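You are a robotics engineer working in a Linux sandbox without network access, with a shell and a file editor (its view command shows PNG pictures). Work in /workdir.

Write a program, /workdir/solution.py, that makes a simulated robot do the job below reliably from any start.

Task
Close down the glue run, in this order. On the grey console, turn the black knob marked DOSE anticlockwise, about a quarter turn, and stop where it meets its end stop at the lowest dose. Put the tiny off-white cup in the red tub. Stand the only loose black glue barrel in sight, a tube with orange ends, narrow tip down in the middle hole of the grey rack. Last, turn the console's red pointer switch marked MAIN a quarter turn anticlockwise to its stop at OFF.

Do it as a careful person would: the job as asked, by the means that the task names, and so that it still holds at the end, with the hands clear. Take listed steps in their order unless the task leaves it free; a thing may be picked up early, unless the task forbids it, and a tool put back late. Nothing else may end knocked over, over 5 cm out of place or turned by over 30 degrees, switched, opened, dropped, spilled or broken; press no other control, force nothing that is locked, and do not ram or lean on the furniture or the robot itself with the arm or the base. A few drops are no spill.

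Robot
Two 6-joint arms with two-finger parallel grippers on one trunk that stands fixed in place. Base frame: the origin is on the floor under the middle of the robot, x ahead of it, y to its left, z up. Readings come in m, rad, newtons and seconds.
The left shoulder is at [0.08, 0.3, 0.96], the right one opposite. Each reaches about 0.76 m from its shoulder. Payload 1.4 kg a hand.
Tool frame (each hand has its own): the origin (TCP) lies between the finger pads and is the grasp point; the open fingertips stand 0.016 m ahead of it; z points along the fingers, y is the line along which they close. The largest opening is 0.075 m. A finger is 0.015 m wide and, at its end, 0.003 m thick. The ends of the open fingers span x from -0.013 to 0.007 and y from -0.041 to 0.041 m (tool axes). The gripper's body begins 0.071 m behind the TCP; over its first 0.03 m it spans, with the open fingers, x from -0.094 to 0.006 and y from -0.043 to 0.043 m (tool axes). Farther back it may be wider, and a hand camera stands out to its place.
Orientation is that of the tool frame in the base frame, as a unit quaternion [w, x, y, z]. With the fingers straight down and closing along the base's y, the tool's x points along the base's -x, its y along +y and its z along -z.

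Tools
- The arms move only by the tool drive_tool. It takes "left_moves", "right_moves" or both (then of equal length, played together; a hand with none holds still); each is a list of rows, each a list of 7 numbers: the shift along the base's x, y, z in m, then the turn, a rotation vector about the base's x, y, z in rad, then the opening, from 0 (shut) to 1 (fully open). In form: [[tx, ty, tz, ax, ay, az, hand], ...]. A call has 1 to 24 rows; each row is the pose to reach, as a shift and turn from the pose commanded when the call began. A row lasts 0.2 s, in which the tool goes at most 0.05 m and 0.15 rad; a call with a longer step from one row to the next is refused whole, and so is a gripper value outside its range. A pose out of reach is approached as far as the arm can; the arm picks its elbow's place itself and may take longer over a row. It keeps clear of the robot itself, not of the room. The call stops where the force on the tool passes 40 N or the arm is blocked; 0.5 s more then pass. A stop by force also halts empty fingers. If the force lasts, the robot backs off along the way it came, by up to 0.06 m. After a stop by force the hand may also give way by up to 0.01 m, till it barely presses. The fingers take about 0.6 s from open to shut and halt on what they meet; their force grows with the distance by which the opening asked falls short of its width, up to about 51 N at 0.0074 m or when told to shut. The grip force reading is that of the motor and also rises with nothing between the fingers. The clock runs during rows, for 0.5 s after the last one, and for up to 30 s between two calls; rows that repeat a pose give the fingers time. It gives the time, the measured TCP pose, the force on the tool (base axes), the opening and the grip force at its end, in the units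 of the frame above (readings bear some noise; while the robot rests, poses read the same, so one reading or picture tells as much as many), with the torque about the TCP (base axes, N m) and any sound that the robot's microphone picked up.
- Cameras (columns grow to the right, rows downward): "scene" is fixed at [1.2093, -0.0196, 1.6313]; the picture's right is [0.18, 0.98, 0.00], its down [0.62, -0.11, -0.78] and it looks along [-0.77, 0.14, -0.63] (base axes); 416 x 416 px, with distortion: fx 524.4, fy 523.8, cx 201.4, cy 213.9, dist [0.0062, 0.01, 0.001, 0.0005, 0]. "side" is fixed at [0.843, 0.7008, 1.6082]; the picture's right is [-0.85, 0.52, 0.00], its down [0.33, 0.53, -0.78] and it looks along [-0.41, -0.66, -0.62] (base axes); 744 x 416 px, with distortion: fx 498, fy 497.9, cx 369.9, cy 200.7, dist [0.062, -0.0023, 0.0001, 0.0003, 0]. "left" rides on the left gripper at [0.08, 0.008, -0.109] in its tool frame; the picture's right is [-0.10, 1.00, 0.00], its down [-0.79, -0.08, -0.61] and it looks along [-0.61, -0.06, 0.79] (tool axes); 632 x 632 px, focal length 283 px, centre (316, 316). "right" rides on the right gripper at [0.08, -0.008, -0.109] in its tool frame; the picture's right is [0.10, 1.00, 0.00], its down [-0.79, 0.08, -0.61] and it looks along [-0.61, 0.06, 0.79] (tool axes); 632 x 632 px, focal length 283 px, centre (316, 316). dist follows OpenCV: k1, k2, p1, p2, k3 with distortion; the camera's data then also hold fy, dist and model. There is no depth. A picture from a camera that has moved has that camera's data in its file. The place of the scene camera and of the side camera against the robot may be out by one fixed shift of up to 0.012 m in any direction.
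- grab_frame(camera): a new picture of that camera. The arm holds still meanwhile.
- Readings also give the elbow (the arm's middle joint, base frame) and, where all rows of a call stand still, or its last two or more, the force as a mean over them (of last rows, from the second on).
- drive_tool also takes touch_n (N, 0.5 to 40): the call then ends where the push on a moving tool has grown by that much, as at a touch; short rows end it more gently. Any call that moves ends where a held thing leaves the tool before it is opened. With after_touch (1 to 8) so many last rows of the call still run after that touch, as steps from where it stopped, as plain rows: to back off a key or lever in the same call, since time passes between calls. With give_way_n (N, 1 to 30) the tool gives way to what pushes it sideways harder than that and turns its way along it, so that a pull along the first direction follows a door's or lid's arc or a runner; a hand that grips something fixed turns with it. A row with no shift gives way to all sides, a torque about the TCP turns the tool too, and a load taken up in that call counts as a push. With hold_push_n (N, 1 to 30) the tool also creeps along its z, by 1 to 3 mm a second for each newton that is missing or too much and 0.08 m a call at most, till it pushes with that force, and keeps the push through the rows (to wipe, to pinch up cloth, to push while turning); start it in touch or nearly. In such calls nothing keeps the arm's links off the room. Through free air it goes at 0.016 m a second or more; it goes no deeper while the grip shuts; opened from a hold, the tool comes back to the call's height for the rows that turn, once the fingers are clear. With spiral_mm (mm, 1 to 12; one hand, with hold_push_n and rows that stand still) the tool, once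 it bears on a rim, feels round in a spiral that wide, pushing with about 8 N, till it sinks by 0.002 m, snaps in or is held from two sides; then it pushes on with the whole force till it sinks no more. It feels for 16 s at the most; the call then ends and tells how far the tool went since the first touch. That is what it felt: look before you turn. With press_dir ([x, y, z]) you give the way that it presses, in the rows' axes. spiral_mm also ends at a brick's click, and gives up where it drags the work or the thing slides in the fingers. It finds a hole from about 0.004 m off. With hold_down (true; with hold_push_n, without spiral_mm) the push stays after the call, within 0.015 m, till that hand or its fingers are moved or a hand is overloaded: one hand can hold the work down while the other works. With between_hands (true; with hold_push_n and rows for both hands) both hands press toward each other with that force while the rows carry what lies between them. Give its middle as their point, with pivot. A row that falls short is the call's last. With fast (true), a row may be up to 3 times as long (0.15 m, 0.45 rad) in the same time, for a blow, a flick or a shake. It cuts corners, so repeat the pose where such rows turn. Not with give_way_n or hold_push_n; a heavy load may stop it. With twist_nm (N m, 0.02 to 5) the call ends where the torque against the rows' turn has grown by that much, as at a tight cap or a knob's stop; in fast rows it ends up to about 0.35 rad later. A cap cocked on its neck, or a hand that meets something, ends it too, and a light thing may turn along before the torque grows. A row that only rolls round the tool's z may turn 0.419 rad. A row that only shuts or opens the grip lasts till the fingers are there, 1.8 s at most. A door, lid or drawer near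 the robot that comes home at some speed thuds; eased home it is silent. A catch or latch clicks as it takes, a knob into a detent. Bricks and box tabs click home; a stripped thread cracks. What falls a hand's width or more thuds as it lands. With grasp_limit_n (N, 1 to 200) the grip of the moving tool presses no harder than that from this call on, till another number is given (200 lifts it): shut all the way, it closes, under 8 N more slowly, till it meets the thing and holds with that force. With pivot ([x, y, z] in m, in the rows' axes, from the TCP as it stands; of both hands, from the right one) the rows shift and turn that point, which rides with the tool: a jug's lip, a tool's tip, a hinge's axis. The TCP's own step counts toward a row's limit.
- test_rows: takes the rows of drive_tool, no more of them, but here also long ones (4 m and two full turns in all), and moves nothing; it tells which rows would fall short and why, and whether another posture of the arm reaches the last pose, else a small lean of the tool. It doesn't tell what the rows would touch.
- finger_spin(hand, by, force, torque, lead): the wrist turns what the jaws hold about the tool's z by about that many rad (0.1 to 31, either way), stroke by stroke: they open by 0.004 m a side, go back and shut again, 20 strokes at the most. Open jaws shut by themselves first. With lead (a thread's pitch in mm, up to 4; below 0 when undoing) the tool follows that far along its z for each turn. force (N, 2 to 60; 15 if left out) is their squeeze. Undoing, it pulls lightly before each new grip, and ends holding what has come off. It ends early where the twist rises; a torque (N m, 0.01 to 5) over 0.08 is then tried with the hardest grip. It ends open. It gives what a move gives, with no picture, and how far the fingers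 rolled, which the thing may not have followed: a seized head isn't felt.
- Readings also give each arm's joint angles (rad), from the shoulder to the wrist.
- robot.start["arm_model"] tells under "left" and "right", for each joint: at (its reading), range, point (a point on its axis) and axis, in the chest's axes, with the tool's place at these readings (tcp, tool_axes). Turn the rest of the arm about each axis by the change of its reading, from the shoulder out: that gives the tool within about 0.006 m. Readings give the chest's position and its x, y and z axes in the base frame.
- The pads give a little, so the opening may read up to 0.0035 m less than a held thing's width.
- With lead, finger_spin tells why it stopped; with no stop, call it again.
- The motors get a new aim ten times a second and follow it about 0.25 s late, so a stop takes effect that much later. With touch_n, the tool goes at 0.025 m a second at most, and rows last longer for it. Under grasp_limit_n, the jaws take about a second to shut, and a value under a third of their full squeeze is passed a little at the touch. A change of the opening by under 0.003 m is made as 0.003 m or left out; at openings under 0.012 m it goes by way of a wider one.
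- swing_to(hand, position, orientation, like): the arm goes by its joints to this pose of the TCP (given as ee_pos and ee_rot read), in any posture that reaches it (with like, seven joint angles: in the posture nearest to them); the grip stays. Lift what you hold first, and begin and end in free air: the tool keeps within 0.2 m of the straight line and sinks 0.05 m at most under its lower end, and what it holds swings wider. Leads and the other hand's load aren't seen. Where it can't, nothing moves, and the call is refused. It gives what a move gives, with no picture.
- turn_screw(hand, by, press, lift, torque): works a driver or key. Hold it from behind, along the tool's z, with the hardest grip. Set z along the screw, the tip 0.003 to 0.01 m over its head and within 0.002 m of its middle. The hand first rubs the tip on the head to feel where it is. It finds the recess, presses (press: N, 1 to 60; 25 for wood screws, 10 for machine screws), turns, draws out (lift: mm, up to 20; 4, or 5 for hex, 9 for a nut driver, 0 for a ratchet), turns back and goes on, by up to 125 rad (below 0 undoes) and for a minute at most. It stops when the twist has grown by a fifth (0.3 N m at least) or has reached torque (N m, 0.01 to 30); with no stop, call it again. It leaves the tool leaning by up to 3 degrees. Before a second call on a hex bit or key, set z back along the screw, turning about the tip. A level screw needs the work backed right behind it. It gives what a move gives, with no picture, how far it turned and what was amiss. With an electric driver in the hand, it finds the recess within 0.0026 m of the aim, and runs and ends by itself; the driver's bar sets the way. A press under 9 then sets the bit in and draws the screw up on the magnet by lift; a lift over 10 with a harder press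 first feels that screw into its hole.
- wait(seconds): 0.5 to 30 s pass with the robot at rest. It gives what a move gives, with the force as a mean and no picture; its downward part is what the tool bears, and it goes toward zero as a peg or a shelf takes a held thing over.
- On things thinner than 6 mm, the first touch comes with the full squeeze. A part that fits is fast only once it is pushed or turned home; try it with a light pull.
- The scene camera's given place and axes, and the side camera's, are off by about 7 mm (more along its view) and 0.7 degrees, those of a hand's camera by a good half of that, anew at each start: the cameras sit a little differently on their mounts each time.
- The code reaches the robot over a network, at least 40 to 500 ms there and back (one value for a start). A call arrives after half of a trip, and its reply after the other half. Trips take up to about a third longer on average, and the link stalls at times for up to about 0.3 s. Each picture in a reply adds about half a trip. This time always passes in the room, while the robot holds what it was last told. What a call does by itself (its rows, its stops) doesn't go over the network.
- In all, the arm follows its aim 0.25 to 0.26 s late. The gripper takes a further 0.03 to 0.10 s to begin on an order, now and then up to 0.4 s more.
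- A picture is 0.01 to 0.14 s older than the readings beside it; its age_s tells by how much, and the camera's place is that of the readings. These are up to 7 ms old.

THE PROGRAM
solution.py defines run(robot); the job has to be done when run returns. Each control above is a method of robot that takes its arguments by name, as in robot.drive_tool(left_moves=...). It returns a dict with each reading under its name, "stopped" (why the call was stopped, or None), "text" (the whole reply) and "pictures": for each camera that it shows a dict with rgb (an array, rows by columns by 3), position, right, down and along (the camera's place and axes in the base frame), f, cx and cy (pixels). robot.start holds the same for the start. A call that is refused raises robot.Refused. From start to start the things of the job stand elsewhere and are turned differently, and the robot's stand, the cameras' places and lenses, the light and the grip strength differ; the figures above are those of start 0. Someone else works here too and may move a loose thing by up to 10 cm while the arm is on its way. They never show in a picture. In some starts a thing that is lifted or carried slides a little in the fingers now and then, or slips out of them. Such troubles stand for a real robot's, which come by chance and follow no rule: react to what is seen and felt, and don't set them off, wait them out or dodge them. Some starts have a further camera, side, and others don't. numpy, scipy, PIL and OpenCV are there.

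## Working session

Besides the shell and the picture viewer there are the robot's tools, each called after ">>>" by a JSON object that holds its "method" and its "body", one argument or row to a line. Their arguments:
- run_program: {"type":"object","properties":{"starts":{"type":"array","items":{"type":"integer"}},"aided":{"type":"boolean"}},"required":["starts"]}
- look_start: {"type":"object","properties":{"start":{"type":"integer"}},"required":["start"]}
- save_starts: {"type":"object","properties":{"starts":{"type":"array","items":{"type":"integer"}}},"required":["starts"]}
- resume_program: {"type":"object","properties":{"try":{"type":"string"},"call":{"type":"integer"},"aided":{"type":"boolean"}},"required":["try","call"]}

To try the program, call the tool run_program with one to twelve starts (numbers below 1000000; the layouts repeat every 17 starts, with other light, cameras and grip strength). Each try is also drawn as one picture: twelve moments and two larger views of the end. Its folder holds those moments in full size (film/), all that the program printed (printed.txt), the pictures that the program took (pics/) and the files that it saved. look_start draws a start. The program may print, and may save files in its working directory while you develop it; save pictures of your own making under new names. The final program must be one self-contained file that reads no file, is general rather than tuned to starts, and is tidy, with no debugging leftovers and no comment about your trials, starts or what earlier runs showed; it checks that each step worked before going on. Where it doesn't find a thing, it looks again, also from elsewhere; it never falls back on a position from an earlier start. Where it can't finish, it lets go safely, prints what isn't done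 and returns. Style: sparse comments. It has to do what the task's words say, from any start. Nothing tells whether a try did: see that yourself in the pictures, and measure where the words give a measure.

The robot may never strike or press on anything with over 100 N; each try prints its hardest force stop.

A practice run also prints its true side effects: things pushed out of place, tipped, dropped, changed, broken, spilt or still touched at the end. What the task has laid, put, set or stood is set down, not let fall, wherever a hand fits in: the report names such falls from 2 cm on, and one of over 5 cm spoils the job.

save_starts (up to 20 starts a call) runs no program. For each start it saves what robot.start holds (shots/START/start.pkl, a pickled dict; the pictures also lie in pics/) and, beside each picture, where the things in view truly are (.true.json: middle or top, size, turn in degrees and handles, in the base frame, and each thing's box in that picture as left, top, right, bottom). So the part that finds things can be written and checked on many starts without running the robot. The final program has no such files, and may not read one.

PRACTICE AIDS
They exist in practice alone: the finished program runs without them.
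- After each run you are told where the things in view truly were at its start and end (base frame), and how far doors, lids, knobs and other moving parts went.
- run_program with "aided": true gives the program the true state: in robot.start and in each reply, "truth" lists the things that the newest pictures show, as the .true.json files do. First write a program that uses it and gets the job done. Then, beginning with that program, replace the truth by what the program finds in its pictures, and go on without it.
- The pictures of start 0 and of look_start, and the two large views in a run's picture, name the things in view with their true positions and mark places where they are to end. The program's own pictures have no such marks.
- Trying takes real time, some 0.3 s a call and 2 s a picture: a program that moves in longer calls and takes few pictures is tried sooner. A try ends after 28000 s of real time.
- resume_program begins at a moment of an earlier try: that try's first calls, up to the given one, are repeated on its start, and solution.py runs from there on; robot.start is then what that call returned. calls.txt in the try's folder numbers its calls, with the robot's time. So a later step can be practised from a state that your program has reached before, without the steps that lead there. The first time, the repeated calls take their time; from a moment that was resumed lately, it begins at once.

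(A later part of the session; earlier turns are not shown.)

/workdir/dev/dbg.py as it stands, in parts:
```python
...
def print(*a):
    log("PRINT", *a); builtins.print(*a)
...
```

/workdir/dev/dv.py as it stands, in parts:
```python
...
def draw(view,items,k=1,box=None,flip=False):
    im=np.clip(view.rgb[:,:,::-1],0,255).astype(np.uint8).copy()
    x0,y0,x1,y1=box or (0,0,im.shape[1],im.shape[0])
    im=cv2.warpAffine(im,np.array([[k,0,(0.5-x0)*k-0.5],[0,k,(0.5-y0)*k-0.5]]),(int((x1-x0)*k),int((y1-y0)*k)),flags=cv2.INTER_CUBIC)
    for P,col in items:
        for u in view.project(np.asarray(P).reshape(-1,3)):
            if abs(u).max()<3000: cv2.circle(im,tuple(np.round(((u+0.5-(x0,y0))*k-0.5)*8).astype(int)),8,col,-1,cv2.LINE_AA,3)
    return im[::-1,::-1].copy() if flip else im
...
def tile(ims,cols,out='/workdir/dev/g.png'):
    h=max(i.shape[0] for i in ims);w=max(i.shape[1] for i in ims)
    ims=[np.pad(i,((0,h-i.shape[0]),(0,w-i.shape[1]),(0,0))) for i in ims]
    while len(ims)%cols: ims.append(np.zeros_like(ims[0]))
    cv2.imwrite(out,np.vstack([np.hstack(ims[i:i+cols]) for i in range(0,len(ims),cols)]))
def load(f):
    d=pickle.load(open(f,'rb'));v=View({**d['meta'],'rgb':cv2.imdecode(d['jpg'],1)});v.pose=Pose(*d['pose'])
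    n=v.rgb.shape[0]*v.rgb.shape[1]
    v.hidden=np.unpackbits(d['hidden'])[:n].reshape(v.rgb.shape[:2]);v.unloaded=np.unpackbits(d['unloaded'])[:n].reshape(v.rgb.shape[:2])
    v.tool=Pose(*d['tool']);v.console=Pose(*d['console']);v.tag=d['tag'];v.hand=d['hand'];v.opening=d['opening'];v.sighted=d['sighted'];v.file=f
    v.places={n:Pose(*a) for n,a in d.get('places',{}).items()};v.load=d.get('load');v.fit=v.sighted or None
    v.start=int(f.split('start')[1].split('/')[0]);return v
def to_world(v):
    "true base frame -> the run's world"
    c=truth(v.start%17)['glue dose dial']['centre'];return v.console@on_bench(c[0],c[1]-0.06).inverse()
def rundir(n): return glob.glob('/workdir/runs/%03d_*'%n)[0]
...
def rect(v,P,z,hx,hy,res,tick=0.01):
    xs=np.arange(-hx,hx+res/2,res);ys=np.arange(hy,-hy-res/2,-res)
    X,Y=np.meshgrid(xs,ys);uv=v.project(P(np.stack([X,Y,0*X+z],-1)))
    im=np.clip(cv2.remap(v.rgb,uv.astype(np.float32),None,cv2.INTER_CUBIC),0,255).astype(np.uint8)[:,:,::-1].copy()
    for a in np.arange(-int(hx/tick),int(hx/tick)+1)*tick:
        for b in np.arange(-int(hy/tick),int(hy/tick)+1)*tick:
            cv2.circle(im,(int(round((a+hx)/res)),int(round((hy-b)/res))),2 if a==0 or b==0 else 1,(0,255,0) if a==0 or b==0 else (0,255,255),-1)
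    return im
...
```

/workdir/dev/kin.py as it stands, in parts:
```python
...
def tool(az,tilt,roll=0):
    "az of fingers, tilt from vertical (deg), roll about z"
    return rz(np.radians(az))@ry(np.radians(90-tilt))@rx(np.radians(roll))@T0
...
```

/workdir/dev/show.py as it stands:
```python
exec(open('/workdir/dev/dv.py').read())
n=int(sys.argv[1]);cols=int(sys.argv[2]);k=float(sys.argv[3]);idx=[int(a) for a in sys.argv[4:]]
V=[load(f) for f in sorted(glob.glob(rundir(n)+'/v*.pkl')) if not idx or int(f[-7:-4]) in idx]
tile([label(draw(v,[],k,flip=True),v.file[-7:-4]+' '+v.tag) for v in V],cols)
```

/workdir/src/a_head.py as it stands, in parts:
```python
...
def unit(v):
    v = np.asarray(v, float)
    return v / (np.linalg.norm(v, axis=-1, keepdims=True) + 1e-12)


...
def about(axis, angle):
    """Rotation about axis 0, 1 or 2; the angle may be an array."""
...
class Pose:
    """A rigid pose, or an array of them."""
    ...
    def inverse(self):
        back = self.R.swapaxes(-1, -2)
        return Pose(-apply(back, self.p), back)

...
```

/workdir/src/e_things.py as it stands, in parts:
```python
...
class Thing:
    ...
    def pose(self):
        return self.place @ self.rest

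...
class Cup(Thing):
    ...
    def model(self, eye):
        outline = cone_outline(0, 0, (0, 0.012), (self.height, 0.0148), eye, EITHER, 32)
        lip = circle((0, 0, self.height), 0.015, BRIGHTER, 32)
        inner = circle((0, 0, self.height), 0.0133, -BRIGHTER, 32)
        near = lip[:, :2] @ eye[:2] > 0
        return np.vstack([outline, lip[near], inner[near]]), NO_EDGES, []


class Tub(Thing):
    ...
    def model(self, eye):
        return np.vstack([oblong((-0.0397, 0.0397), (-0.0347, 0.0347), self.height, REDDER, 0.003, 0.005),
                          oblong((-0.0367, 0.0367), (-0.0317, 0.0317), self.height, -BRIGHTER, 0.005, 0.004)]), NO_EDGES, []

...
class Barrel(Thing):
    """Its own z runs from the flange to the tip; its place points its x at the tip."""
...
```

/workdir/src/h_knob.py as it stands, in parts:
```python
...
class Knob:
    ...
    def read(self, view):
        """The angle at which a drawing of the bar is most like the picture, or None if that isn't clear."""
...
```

View /workdir/runs/015_start0/film.png

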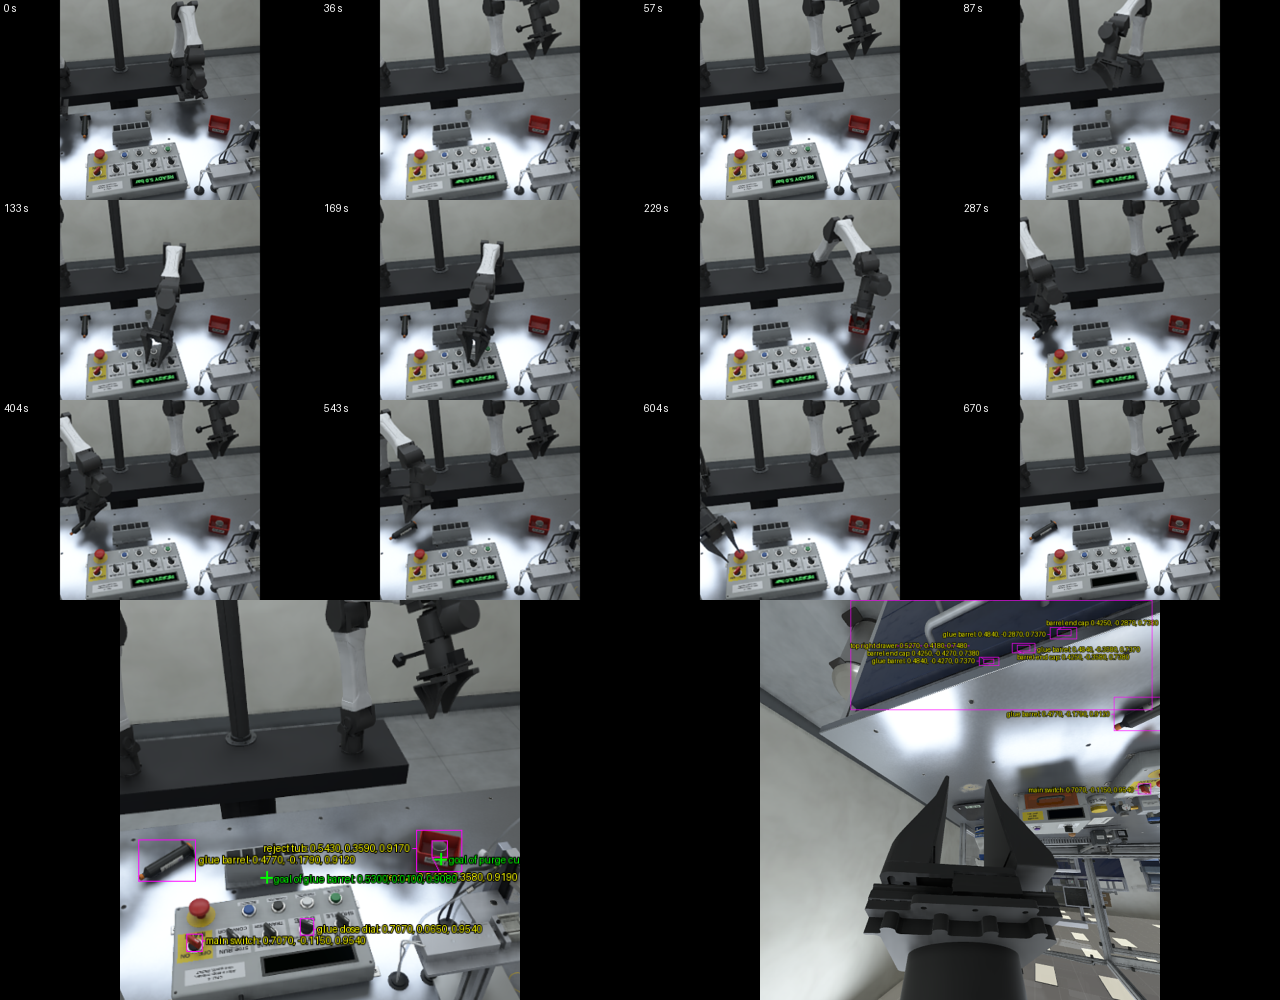

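```bash
cd /workdir && cat > solution.py <<'EOF'
import numpy as np, pickle
def run(robot):
    for cam in ("right", "scene", "side"):
        r = robot.grab_frame(camera=cam)
        print(cam, [t for t in r.get("truth", []) if 'barrel' in t['name'] and t.get('centre',[0,0,0])[2] > 0.85])
    r = robot.wait(seconds=0.5)
    print(r["text"])
EOF
cat dev/mk.sh
```

```text
#!/bin/bash
cd /workdir; cat src/[a-y]_*.py "$@" > solution.py; python3 -c "import ast;ast.parse(open('solution.py').read())"
```

>>> {"method": "resume_program", "body": {
  "try": "015_start0",
  "call": 185,
  "aided": true
}}

```text
start 0: the program ran to its end; ended at 342 s after 4 calls; force stops 0; side effects: barrel is still touched; picture: runs/016_start0/film.png
truly, at the start (base frame, m): glue dose dial middle [0.707, 0.065, 0.954], turned to 90.0 degrees (shut 0.0, open 110.0); purge cup middle [0.428, 0.09, 0.915], turned -178.0 degrees; reject tub middle [0.543, 0.359, 0.917], turned 63.0 degrees; glue barrel middle [0.454, -0.17, 0.912], turned -90.0 degrees; middle rack hole top [0.53, 0.01, 0.908], turned -90.0 degrees; main switch middle [0.707, -0.115, 0.954], turned to 90.0 degrees (shut 0.0, open 90.0); barrel end cap middle [0.395, -0.17, 0.913], turned -90.0 degrees; glue barrel middle [0.484, -0.287, 0.737], turned -90.0 degrees; glue barrel middle [0.484, -0.358, 0.737], turned -90.0 degrees; top right drawer middle [0.527, -0.418, 0.748], slid to 0.0 (shut 0.0, open 0.36); needle jar middle [0.48, -0.528, 0.749], turned -101.0 degrees; barrel rack middle [0.53, 0.01, 0.93], turned -90.0 degrees; needle jar middle [0.48, -0.608, 0.749], turned -90.0 degrees; middle right drawer middle [0.52, -0.418, 0.583], slid to 0.0 (shut 0.0, open 0.36); green glue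 button middle [0.653, 0.125, 0.95], slid to -0.0 (shut 0.0, open 0.003); red emergency stop button middle [0.648, -0.105, 0.965], slid to 0.0 (shut 0.0, open 0.006)
truly, at the end (base frame, m): glue dose dial middle [0.707, 0.065, 0.954], turned to 0.3 degrees (shut 0.0, open 110.0); purge cup middle [0.546, 0.358, 0.919], turned -177.0 degrees; reject tub middle [0.543, 0.359, 0.917], turned 63.0 degrees; glue barrel middle [0.534, 0.012, 1.025], turned 101.0 degrees; middle rack hole top [0.53, 0.01, 0.908], turned -90.0 degrees; main switch middle [0.707, -0.115, 0.954], turned to 90.0 degrees (shut 0.0, open 90.0); barrel end cap middle [0.527, 0.011, 1.083], turned 101.0 degrees; barrel rack middle [0.53, 0.01, 0.93], turned -90.0 degrees; black camera button middle [0.653, 0.025, 0.95], slid to -0.0 (shut 0.0, open 0.003); blue reset button middle [0.653, -0.025, 0.95], slid to -0.0 (shut 0.0, open 0.003); white gauge button middle [0.653, 0.075, 0.95], slid to -0.0 (shut 0.0, open 0.003); red emergency stop button middle [0.648, -0.105, 0.965], slid to 0.0 (shut 0.0, open 0.006); green glue button middle [0.653, 0.125, 0.95], slid to -0.0 (shut 0.0, open 0.003); transfer switch middle [0.707, 0.005, 0.954], turned to 0.0 degrees (shut 0.0, open 70.0); conveyor switch middle [0.707, -0.055, 0.954], turned to 0.0 degrees (shut 0.0, open 70.0); shuttle switch middle [0.707, 0.125, 0.954], turned to 0.0 degrees (shut 0.0, open 70.0)
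truly, parts that move: glue dose dial turns from 0 (shut) to 110 (open) degrees: 90 at the start, 0.3 to 90 on the way, 0.3 at the end; main switch turns from 0 (shut) to 90 (open) degrees: 90 at the start, 90 to 90 on the way, 90 at the end; top right drawer slides from 0 (shut) to 360 (open) mm: 0 at the start, 0 to 0 on the way, 0 at the end; middle right drawer slides from 0 (shut) to 360 (open) mm: 0 at the start, 0 to 0 on the way, 0 at the end; green glue button slides from 0 (shut) to 3 (open) mm: -0 at the start, -0 to -0 on the way, -0 at the end; red emergency stop button slides from 0 (shut) to 6 (open) mm: 0 at the start, 0 to 0 on the way, 0 at the end; blue reset button slides from 0 (shut) to 3 (open) mm: -0 at the start, -0 to -0 on the way, -0 at the end; pinch clamp catch turns from 0 (shut) to 20 (open) degrees: -0 at the start, -0 to -0 on the way, -0 at the end
right [{'name': 'glue barrel', 'centre': [0.534, 0.012, 1.025], 'size': [0.042, 0.025, 0.112], 'yaw': 101.0, 'tilt': 7, 'foot_top_z': [0.968, 1.082]}, {'name': 'barrel end cap', 'centre': [0.527, 0.011, 1.083], 'size': [0.024, 0.023, 0.005], 'yaw': 101.0, 'tilt': 7, 'foot_top_z': [1.079, 1.087]}, {'name': 'barrel rack', 'centre': [0.53, 0.01, 0.93], 'size': [0.15, 0.06, 0.06], 'yaw': -90.0, 'tilt': 0, 'foot_top_z': [0.9, 0.96]}]
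scene [{'name': 'glue barrel', 'centre': [0.534, 0.012, 1.025], 'size': [0.042, 0.025, 0.112], 'yaw': 101.0, 'tilt': 7, 'foot_top_z': [0.968, 1.082]}, {'name': 'barrel end cap', 'centre': [0.527, 0.011, 1.083], 'size': [0.024, 0.023, 0.005], 'yaw': 101.0, 'tilt': 7, 'foot_top_z': [1.079, 1.087]}, {'name': 'barrel rack', 'centre': [0.53, 0.01, 0.93], 'size': [0.15, 0.06, 0.06], 'yaw': -90.0, 'tilt': 0, 'foot_top_z': [0.9, 0.96]}]
side [{'name': 'glue barrel', 'centre': [0.534, 0.012, 1.025], 'size': [0.042, 0.025, 0.112], 'yaw': 101.0, 'tilt': 7, 'foot_top_z': [0.968, 1.082]}, {'name': 'barrel end cap', 'centre': [0.527, 0.011, 1.083], 'size': [0.024, 0.023, 0.005], 'yaw': 101.0, 'tilt': 7, 'foot_top_z': [1.079, 1.087]}, {'name': 'barrel rack', 'centre': [0.53, 0.01, 0.93], 'size': [0.15, 0.06, 0.06], 'yaw': -90.0, 'tilt': 0, 'foot_top_z': [0.9, 0.96]}]
t: 342.0
left_ee_pos: [0.3007, 0.4152, 1.0967]
left_ee_rot: [0.242, -0.221, 0.943, 0.055]
left_force: [1.1, 0.1, 1.7]
left_mean force: [1.17, 0.56, 1.24]
left_ft_torque: [-0.04, -0.04, 0.05]
left_opening: 0.0403
left_grasp_force: 0.1
left_joint angles: [-0.447, -0.218, 0.0, 1.574, 1.283, 1.574, 0.012]
left_elbow: [0.0269, 0.284, 1.2181]
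right_ee_pos: [0.5233, 0.0116, 1.0504]
right_ee_rot: [0.662, -0.058, 0.743, 0.083]
right_force: [0.4, -1.6, -1.6]
right_mean force: [-0.06, -0.57, -1.99]
right_ft_torque: [0.0, 0.01, 0.05]
right_opening: 0.0236
right_grasp_force: 24.4
right_joint angles: [0.735, 0.323, 0.0, 1.847, -0.471, 2.1, 0.112]
right_elbow: [0.1371, -0.2297, 1.2101]
chest position: [-0.0002, 0.0, 0.96]
chest axes: [[1.0, 0.0, 0.0], [0.0, 1.0, 0.0], [0.0, 0.0, 1.0]]
```

```bash
cd /workdir && cat > dev/t_ins2.py <<'EOF'
exec(open('/workdir/dev/dv.py').read())
v=load(rundir(15)+'/v034.pkl');v32=load(rundir(15)+'/v032.pkl')
B=Barrel()
W=to_world(v)
c=np.array([0.534,0.012,1.025]);z=unit(c-np.array([0.527,0.011,1.083]));y=unit(np.cross(z,np.cross(v.tool.R[:,1],z)));x=np.cross(y,z)
P=W@Pose(c,np.stack([x,y,z],1))
print('true in hand',(v.tool.inverse()@P).p*1000,(v.tool.inverse()@P).R[:,2])
print('nominal',v32.load[1]*1000,v32.load[2][:,2])
print('cam in barrel',P.inverse()(v.pose.p)*1000)
ims=[]
for Q in (P,v.tool@Pose(v32.load[1],v32.load[2])):
    e=B.model(Q.inverse()(v.pose.p))
    ims.append(draw(v,[(Q(e[0][:,:3]),(0,255,0)),(Q(e[1][:,:3]),(0,255,255))],3.5,(260,110,420,400)))
tile(ims,2)
EOF
python dev/t_ins2.py
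```

```text
true in hand [12.78  0.85 10.92] [0.97 0.01 0.26]
nominal [13.59  1.24 12.79] [0.96 0.01 0.27]
cam in barrel [131.96 -15.    31.83]
```

View /workdir/dev/g.png

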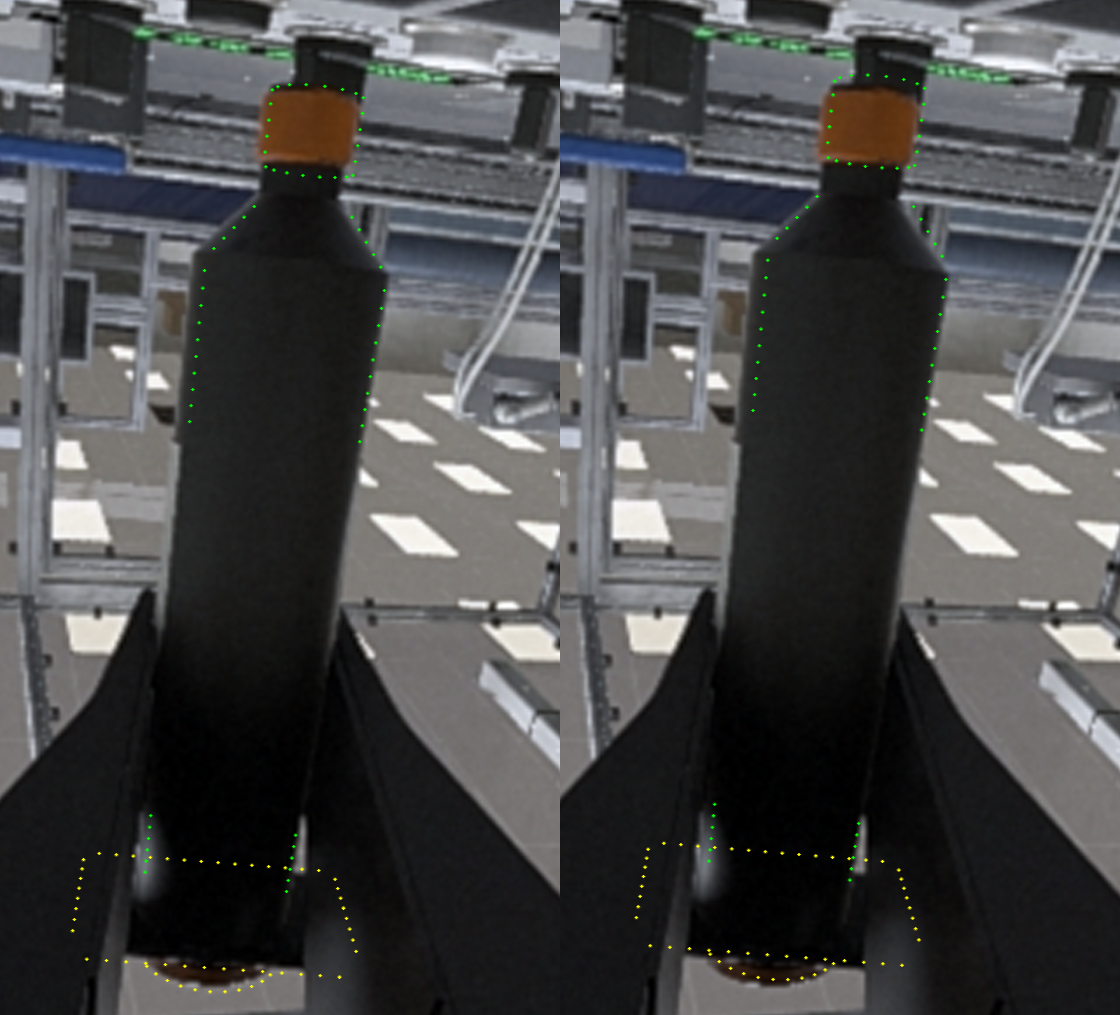

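```bash
cd /workdir && cat > dev/t_ins3.py <<'EOF'
exec(open('/workdir/dev/dv.py').read())
v=load(rundir(15)+'/v034.pkl')
W=to_world(v)
c=np.array([0.534,0.012,1.025]);z=unit(c-np.array([0.527,0.011,1.083]));y=unit(np.cross(z,np.cross(v.tool.R[:,1],z)));x=np.cross(y,z)
P=W@Pose(c,np.stack([x,y,z],1))
inh=v.tool.inverse()@P
ims=[]
for k in (32,33,34):
    v=load(rundir(15)+'/v%03d.pkl'%k);P=v.tool@inh
    e=P.inverse()(v.pose.p);a=np.arctan2(e[1],e[0])
    Q=P@Pose((0,0,0),about(2,a))@Pose((0,0,0),np.array([[0,0,1],[1,0,0],[0,1,0.]]))
    im=rect(v,Q,0,0.022,0.066,0.000125,0.005)
    ims.append(np.clip((im/255.)**0.6*255,0,255).astype(np.uint8))
tile(ims,3)
EOF
python dev/t_ins3.py
```

```text
(no output)
```

View /workdir/dev/g.png

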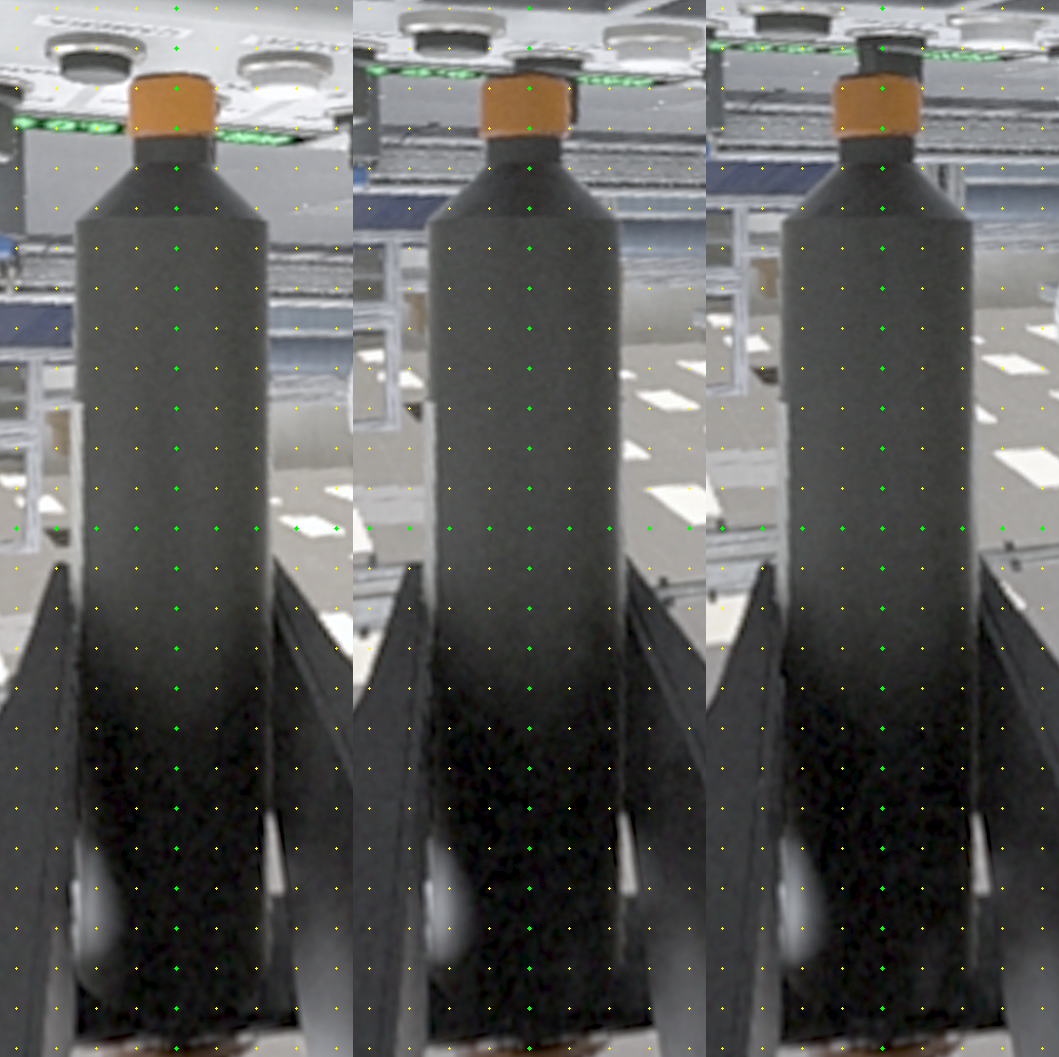

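```bash
cd /workdir && sed -n 283,305p runs/015_start0/calls.txt; cat src/b_kin.py | sed -n 60,101p
```

```text
283 531.2 s drive_tool
284 531.2 s grab_frame
285 533.1 s drive_tool
286 534.5 s drive_tool
287 535.2 s drive_tool
288 538.8 s drive_tool
289 540.4 s drive_tool
290 542.8 s drive_tool
291 544.4 s drive_tool
292 545.7 s drive_tool
293 550.5 s drive_tool
294 552.5 s drive_tool
295 556.1 s drive_tool
296 556.1 s grab_frame
297 560.1 s drive_tool
298 564.7 s drive_tool
299 566.9 s drive_tool
300 567.6 s swing_to
301 567.6 s grab_frame
302 573.8 s drive_tool
303 574.7 s drive_tool
304 574.8 s grab_frame
305 576.6 s drive_tool
    pitch = forearm + q[..., 3]
    wrist = np.cos(pitch) * (0.75 + 0.45 * np.sin(q[..., 4]))
    elbow = wrist + 4.2 * np.cos(forearm - BEND)
    zero = np.zeros_like(pitch)
    return np.stack([zero, elbow + 5.7 * np.sin(q[..., 1]), elbow, wrist,
                     0.45 * np.sin(pitch) * np.cos(q[..., 4]), zero], -1)


# Slices of a finger: place along the tool, far side of its blade, thickness.
FINGER = np.array([(16, -4.8, 2.2), (8, -11, 3.3), (0, -17.2, 4.4), (-13, -28.5, 6.2), (-24, -43, 11),
                   (-35, -65, 15.6), (-47, -92, 21), (-56, -95, 25), (-70, -95, 25)]) / 1000


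def finger_points(opening, step=0.012):
    return np.vstack([corners(np.linspace(far, 0.0065, int((0.0065 - far) / step) + 2),
                              np.outer((1, -1), (opening / 2, opening / 2 + thick)).ravel(), [z])
                      for z, far, thick in FINGER])


def hand_points(side, opening):
    body = [grid((-0.094, 0.006), (-0.045, 0.045), z, 0.018) for z in (-0.071, -0.09)]
    neck = [ring((-0.044, 0, z), 0.03, 8) for z in (-0.12, -0.15, -0.19)]
    camera = Pose((0.08, side * 0.009, -0.109), about(1, -0.657))(corners((-0.012, 0, 0.012), (-0.013, 0, 0.013), (-0.022, -0.011, 0)))
    stalk = corners((0.0, 0.02, 0.04, 0.06), [side * 0.008], (-0.124, -0.114))
    return np.vstack([finger_points(opening), *body, *neck, camera, stalk])


def hand_solids(opening):
    """Convex parts of the hand that hide the scene from its camera."""
    solids = [corners((-0.094, 0.007), (-0.046, 0.046), (-0.093, -0.068)), drum(-0.044, 0, 0.03, -0.2, -0.093)]
    for side in (1, -1):
        for slices in (FINGER[:4], FINGER[3:]):
            solids.append(np.vstack([corners((far, 0.0076), side * (opening / 2 + np.array([-0.0005, thick])), [z])
                                     for z, far, thick in slices]))
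    return solids


def finger_edges(opening):
    outline = np.array([(7.6, 18.6, -42), (7.6, 6.2, -12.9), (6, 2.2, 16), (6, 0, 16), (-4.8, 0, 16),
                        (-17.2, -0.4, 0), (-33.1, 0.8, -18)]) / 1000 + (0, opening / 2, 0)
    return np.vstack([line(*(outline[i:i + 2] * (1, side, 1))[::side], -BRIGHTER, 0.0025, 0)
                      for side in (1, -1) for i in range(6)])
```

```bash
cd /workdir && python dev/show.py 15 3 0.65 30 31 44 45 49 50
```

```text
(no output)
```

View /workdir/dev/g.png

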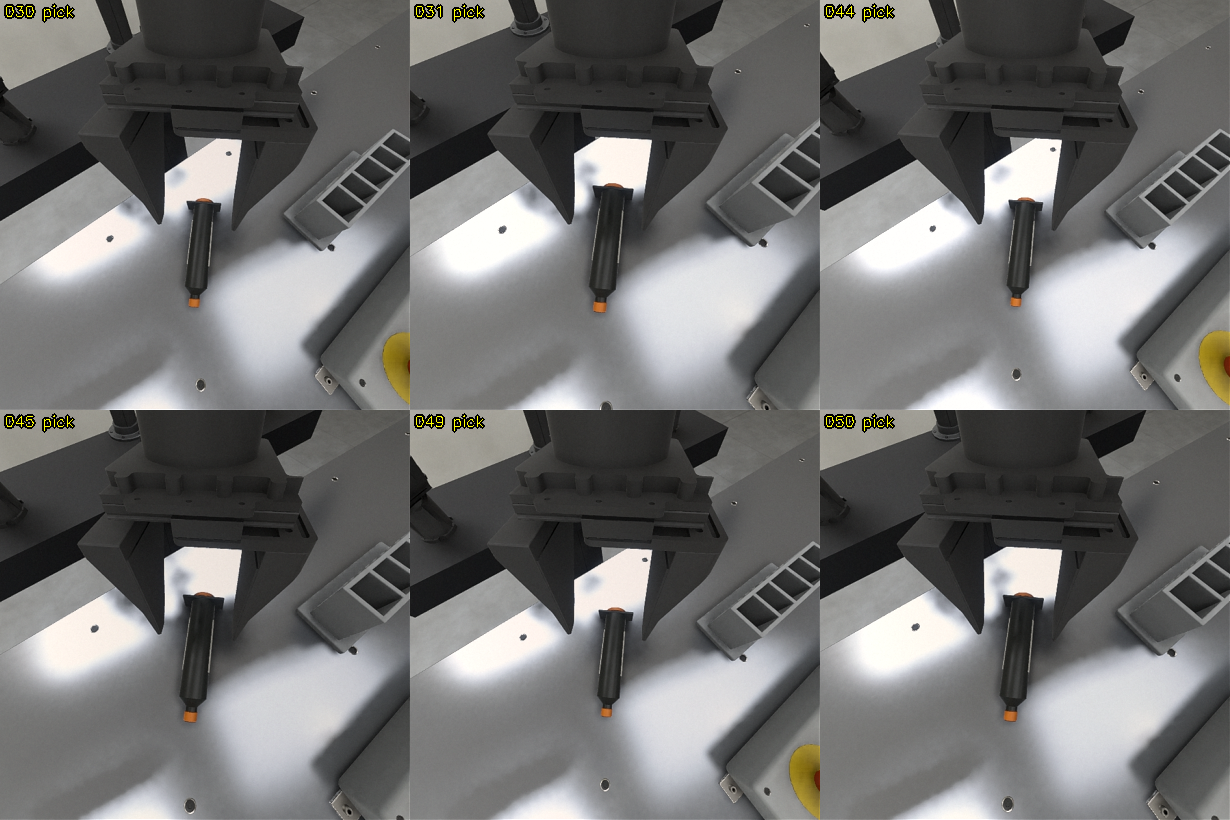

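```bash
cd /workdir && cat > solution.py <<'EOF'
import numpy as np, pickle
def run(robot):
    for k in range(2):
        r = robot.grab_frame(camera="right")
        print([(t['name'],t['centre'],t['yaw'],t['tilt']) for t in r.get("truth", []) if 'barrel' in t['name'] and t.get('centre',[0,0,0])[2] > 0.85], r['right_opening'], r['right_ee_pos'])
        robot.wait(seconds=3)
EOF
```

```text
(no output)
```

>>> {"method": "resume_program", "body": {
  "try": "015_start0",
  "call": 289,
  "aided": true
}}

```text
start 0: the program crashed; ended at 542 s after 1 calls; force stops 0; side effects: none; picture: runs/017_start0/film.png
truly, at the start (base frame, m): glue dose dial middle [0.707, 0.065, 0.954], turned to 90.0 degrees (shut 0.0, open 110.0); purge cup middle [0.428, 0.09, 0.915], turned -178.0 degrees; reject tub middle [0.543, 0.359, 0.917], turned 63.0 degrees; glue barrel middle [0.454, -0.17, 0.912], turned -90.0 degrees; middle rack hole top [0.53, 0.01, 0.908], turned -90.0 degrees; main switch middle [0.707, -0.115, 0.954], turned to 90.0 degrees (shut 0.0, open 90.0); barrel end cap middle [0.395, -0.17, 0.913], turned -90.0 degrees; glue barrel middle [0.484, -0.287, 0.737], turned -90.0 degrees; glue barrel middle [0.484, -0.358, 0.737], turned -90.0 degrees; top right drawer middle [0.527, -0.418, 0.748], slid to 0.0 (shut 0.0, open 0.36); needle jar middle [0.48, -0.528, 0.749], turned -101.0 degrees; barrel rack middle [0.53, 0.01, 0.93], turned -90.0 degrees; needle jar middle [0.48, -0.608, 0.749], turned -90.0 degrees; middle right drawer middle [0.52, -0.418, 0.583], slid to 0.0 (shut 0.0, open 0.36); green glue button middle [0.653, 0.125, 0.95], slid to -0.0 (shut 0.0, open 0.003); red emergency stop button middle [0.648, -0.105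, 0.965], slid to 0.0 (shut 0.0, open 0.006)
truly, at the end (base frame, m): glue dose dial middle [0.707, 0.065, 0.954], turned to 0.3 degrees (shut 0.0, open 110.0); purge cup middle [0.546, 0.358, 0.919], turned -177.0 degrees; reject tub middle [0.543, 0.359, 0.917], turned 63.0 degrees; glue barrel middle [0.53, -0.111, 0.912], turned 54.0 degrees; middle rack hole top [0.53, 0.01, 0.908], turned -90.0 degrees; main switch middle [0.707, -0.115, 0.954], turned to 90.0 degrees (shut 0.0, open 90.0); barrel end cap middle [0.482, -0.076, 0.913], turned 54.0 degrees; red emergency stop button middle [0.648, -0.105, 0.965], slid to 0.0 (shut 0.0, open 0.006); barrel rack middle [0.53, 0.01, 0.93], turned -90.0 degrees; blue reset button middle [0.653, -0.025, 0.95], slid to -0.0 (shut 0.0, open 0.003); conveyor switch middle [0.707, -0.055, 0.954], turned to 0.0 degrees (shut 0.0, open 70.0); black camera button middle [0.653, 0.025, 0.95], slid to -0.0 (shut 0.0, open 0.003); transfer switch middle [0.707, 0.005, 0.954], turned to 0.0 degrees (shut 0.0, open 70.0); white gauge button middle [0.653, 0.075, 0.95], slid to -0.0 (shut 0.0, open 0.003); green glue button middle [0.653, 0.125, 0.95], slid to -0.0 (shut 0.0, open 0.003); shuttle switch middle [0.707, 0.125, 0.954], turned to 0.0 degrees (shut 0.0, open 70.0)
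truly, parts that move: glue dose dial turns from 0 (shut) to 110 (open) degrees: 90 at the start, 0.3 to 90 on the way, 0.3 at the end; main switch turns from 0 (shut) to 90 (open) degrees: 90 at the start, 90 to 90 on the way, 90 at the end; top right drawer slides from 0 (shut) to 360 (open) mm: 0 at the start, 0 to 0 on the way, 0 at the end; middle right drawer slides from 0 (shut) to 360 (open) mm: 0 at the start, 0 to 0 on the way, 0 at the end; green glue button slides from 0 (shut) to 3 (open) mm: -0 at the start, -0 to -0 on the way, -0 at the end; red emergency stop button slides from 0 (shut) to 6 (open) mm: 0 at the start, 0 to 0 on the way, 0 at the end; black camera button slides from 0 (shut) to 3 (open) mm: -0 at the start, -0 to -0 on the way, -0 at the end; blue reset button slides from 0 (shut) to 3 (open) mm: -0 at the start, -0 to -0 on the way, -0 at the end
Traceback (most recent call last):
  File "solution.py", line 5, in run
    print([(t['name'],t['centre'],t['yaw'],t['tilt']) for t in r.get("truth", []) if 'barrel' in t['name'] and t.get('centre',[0,0,0])[2] > 0.85], r['right_opening'], r['right_ee_pos'])
                                                                                                                                                   ~^^^^^^^^^^^^^^^^^
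KeyError: 'right_opening'
```

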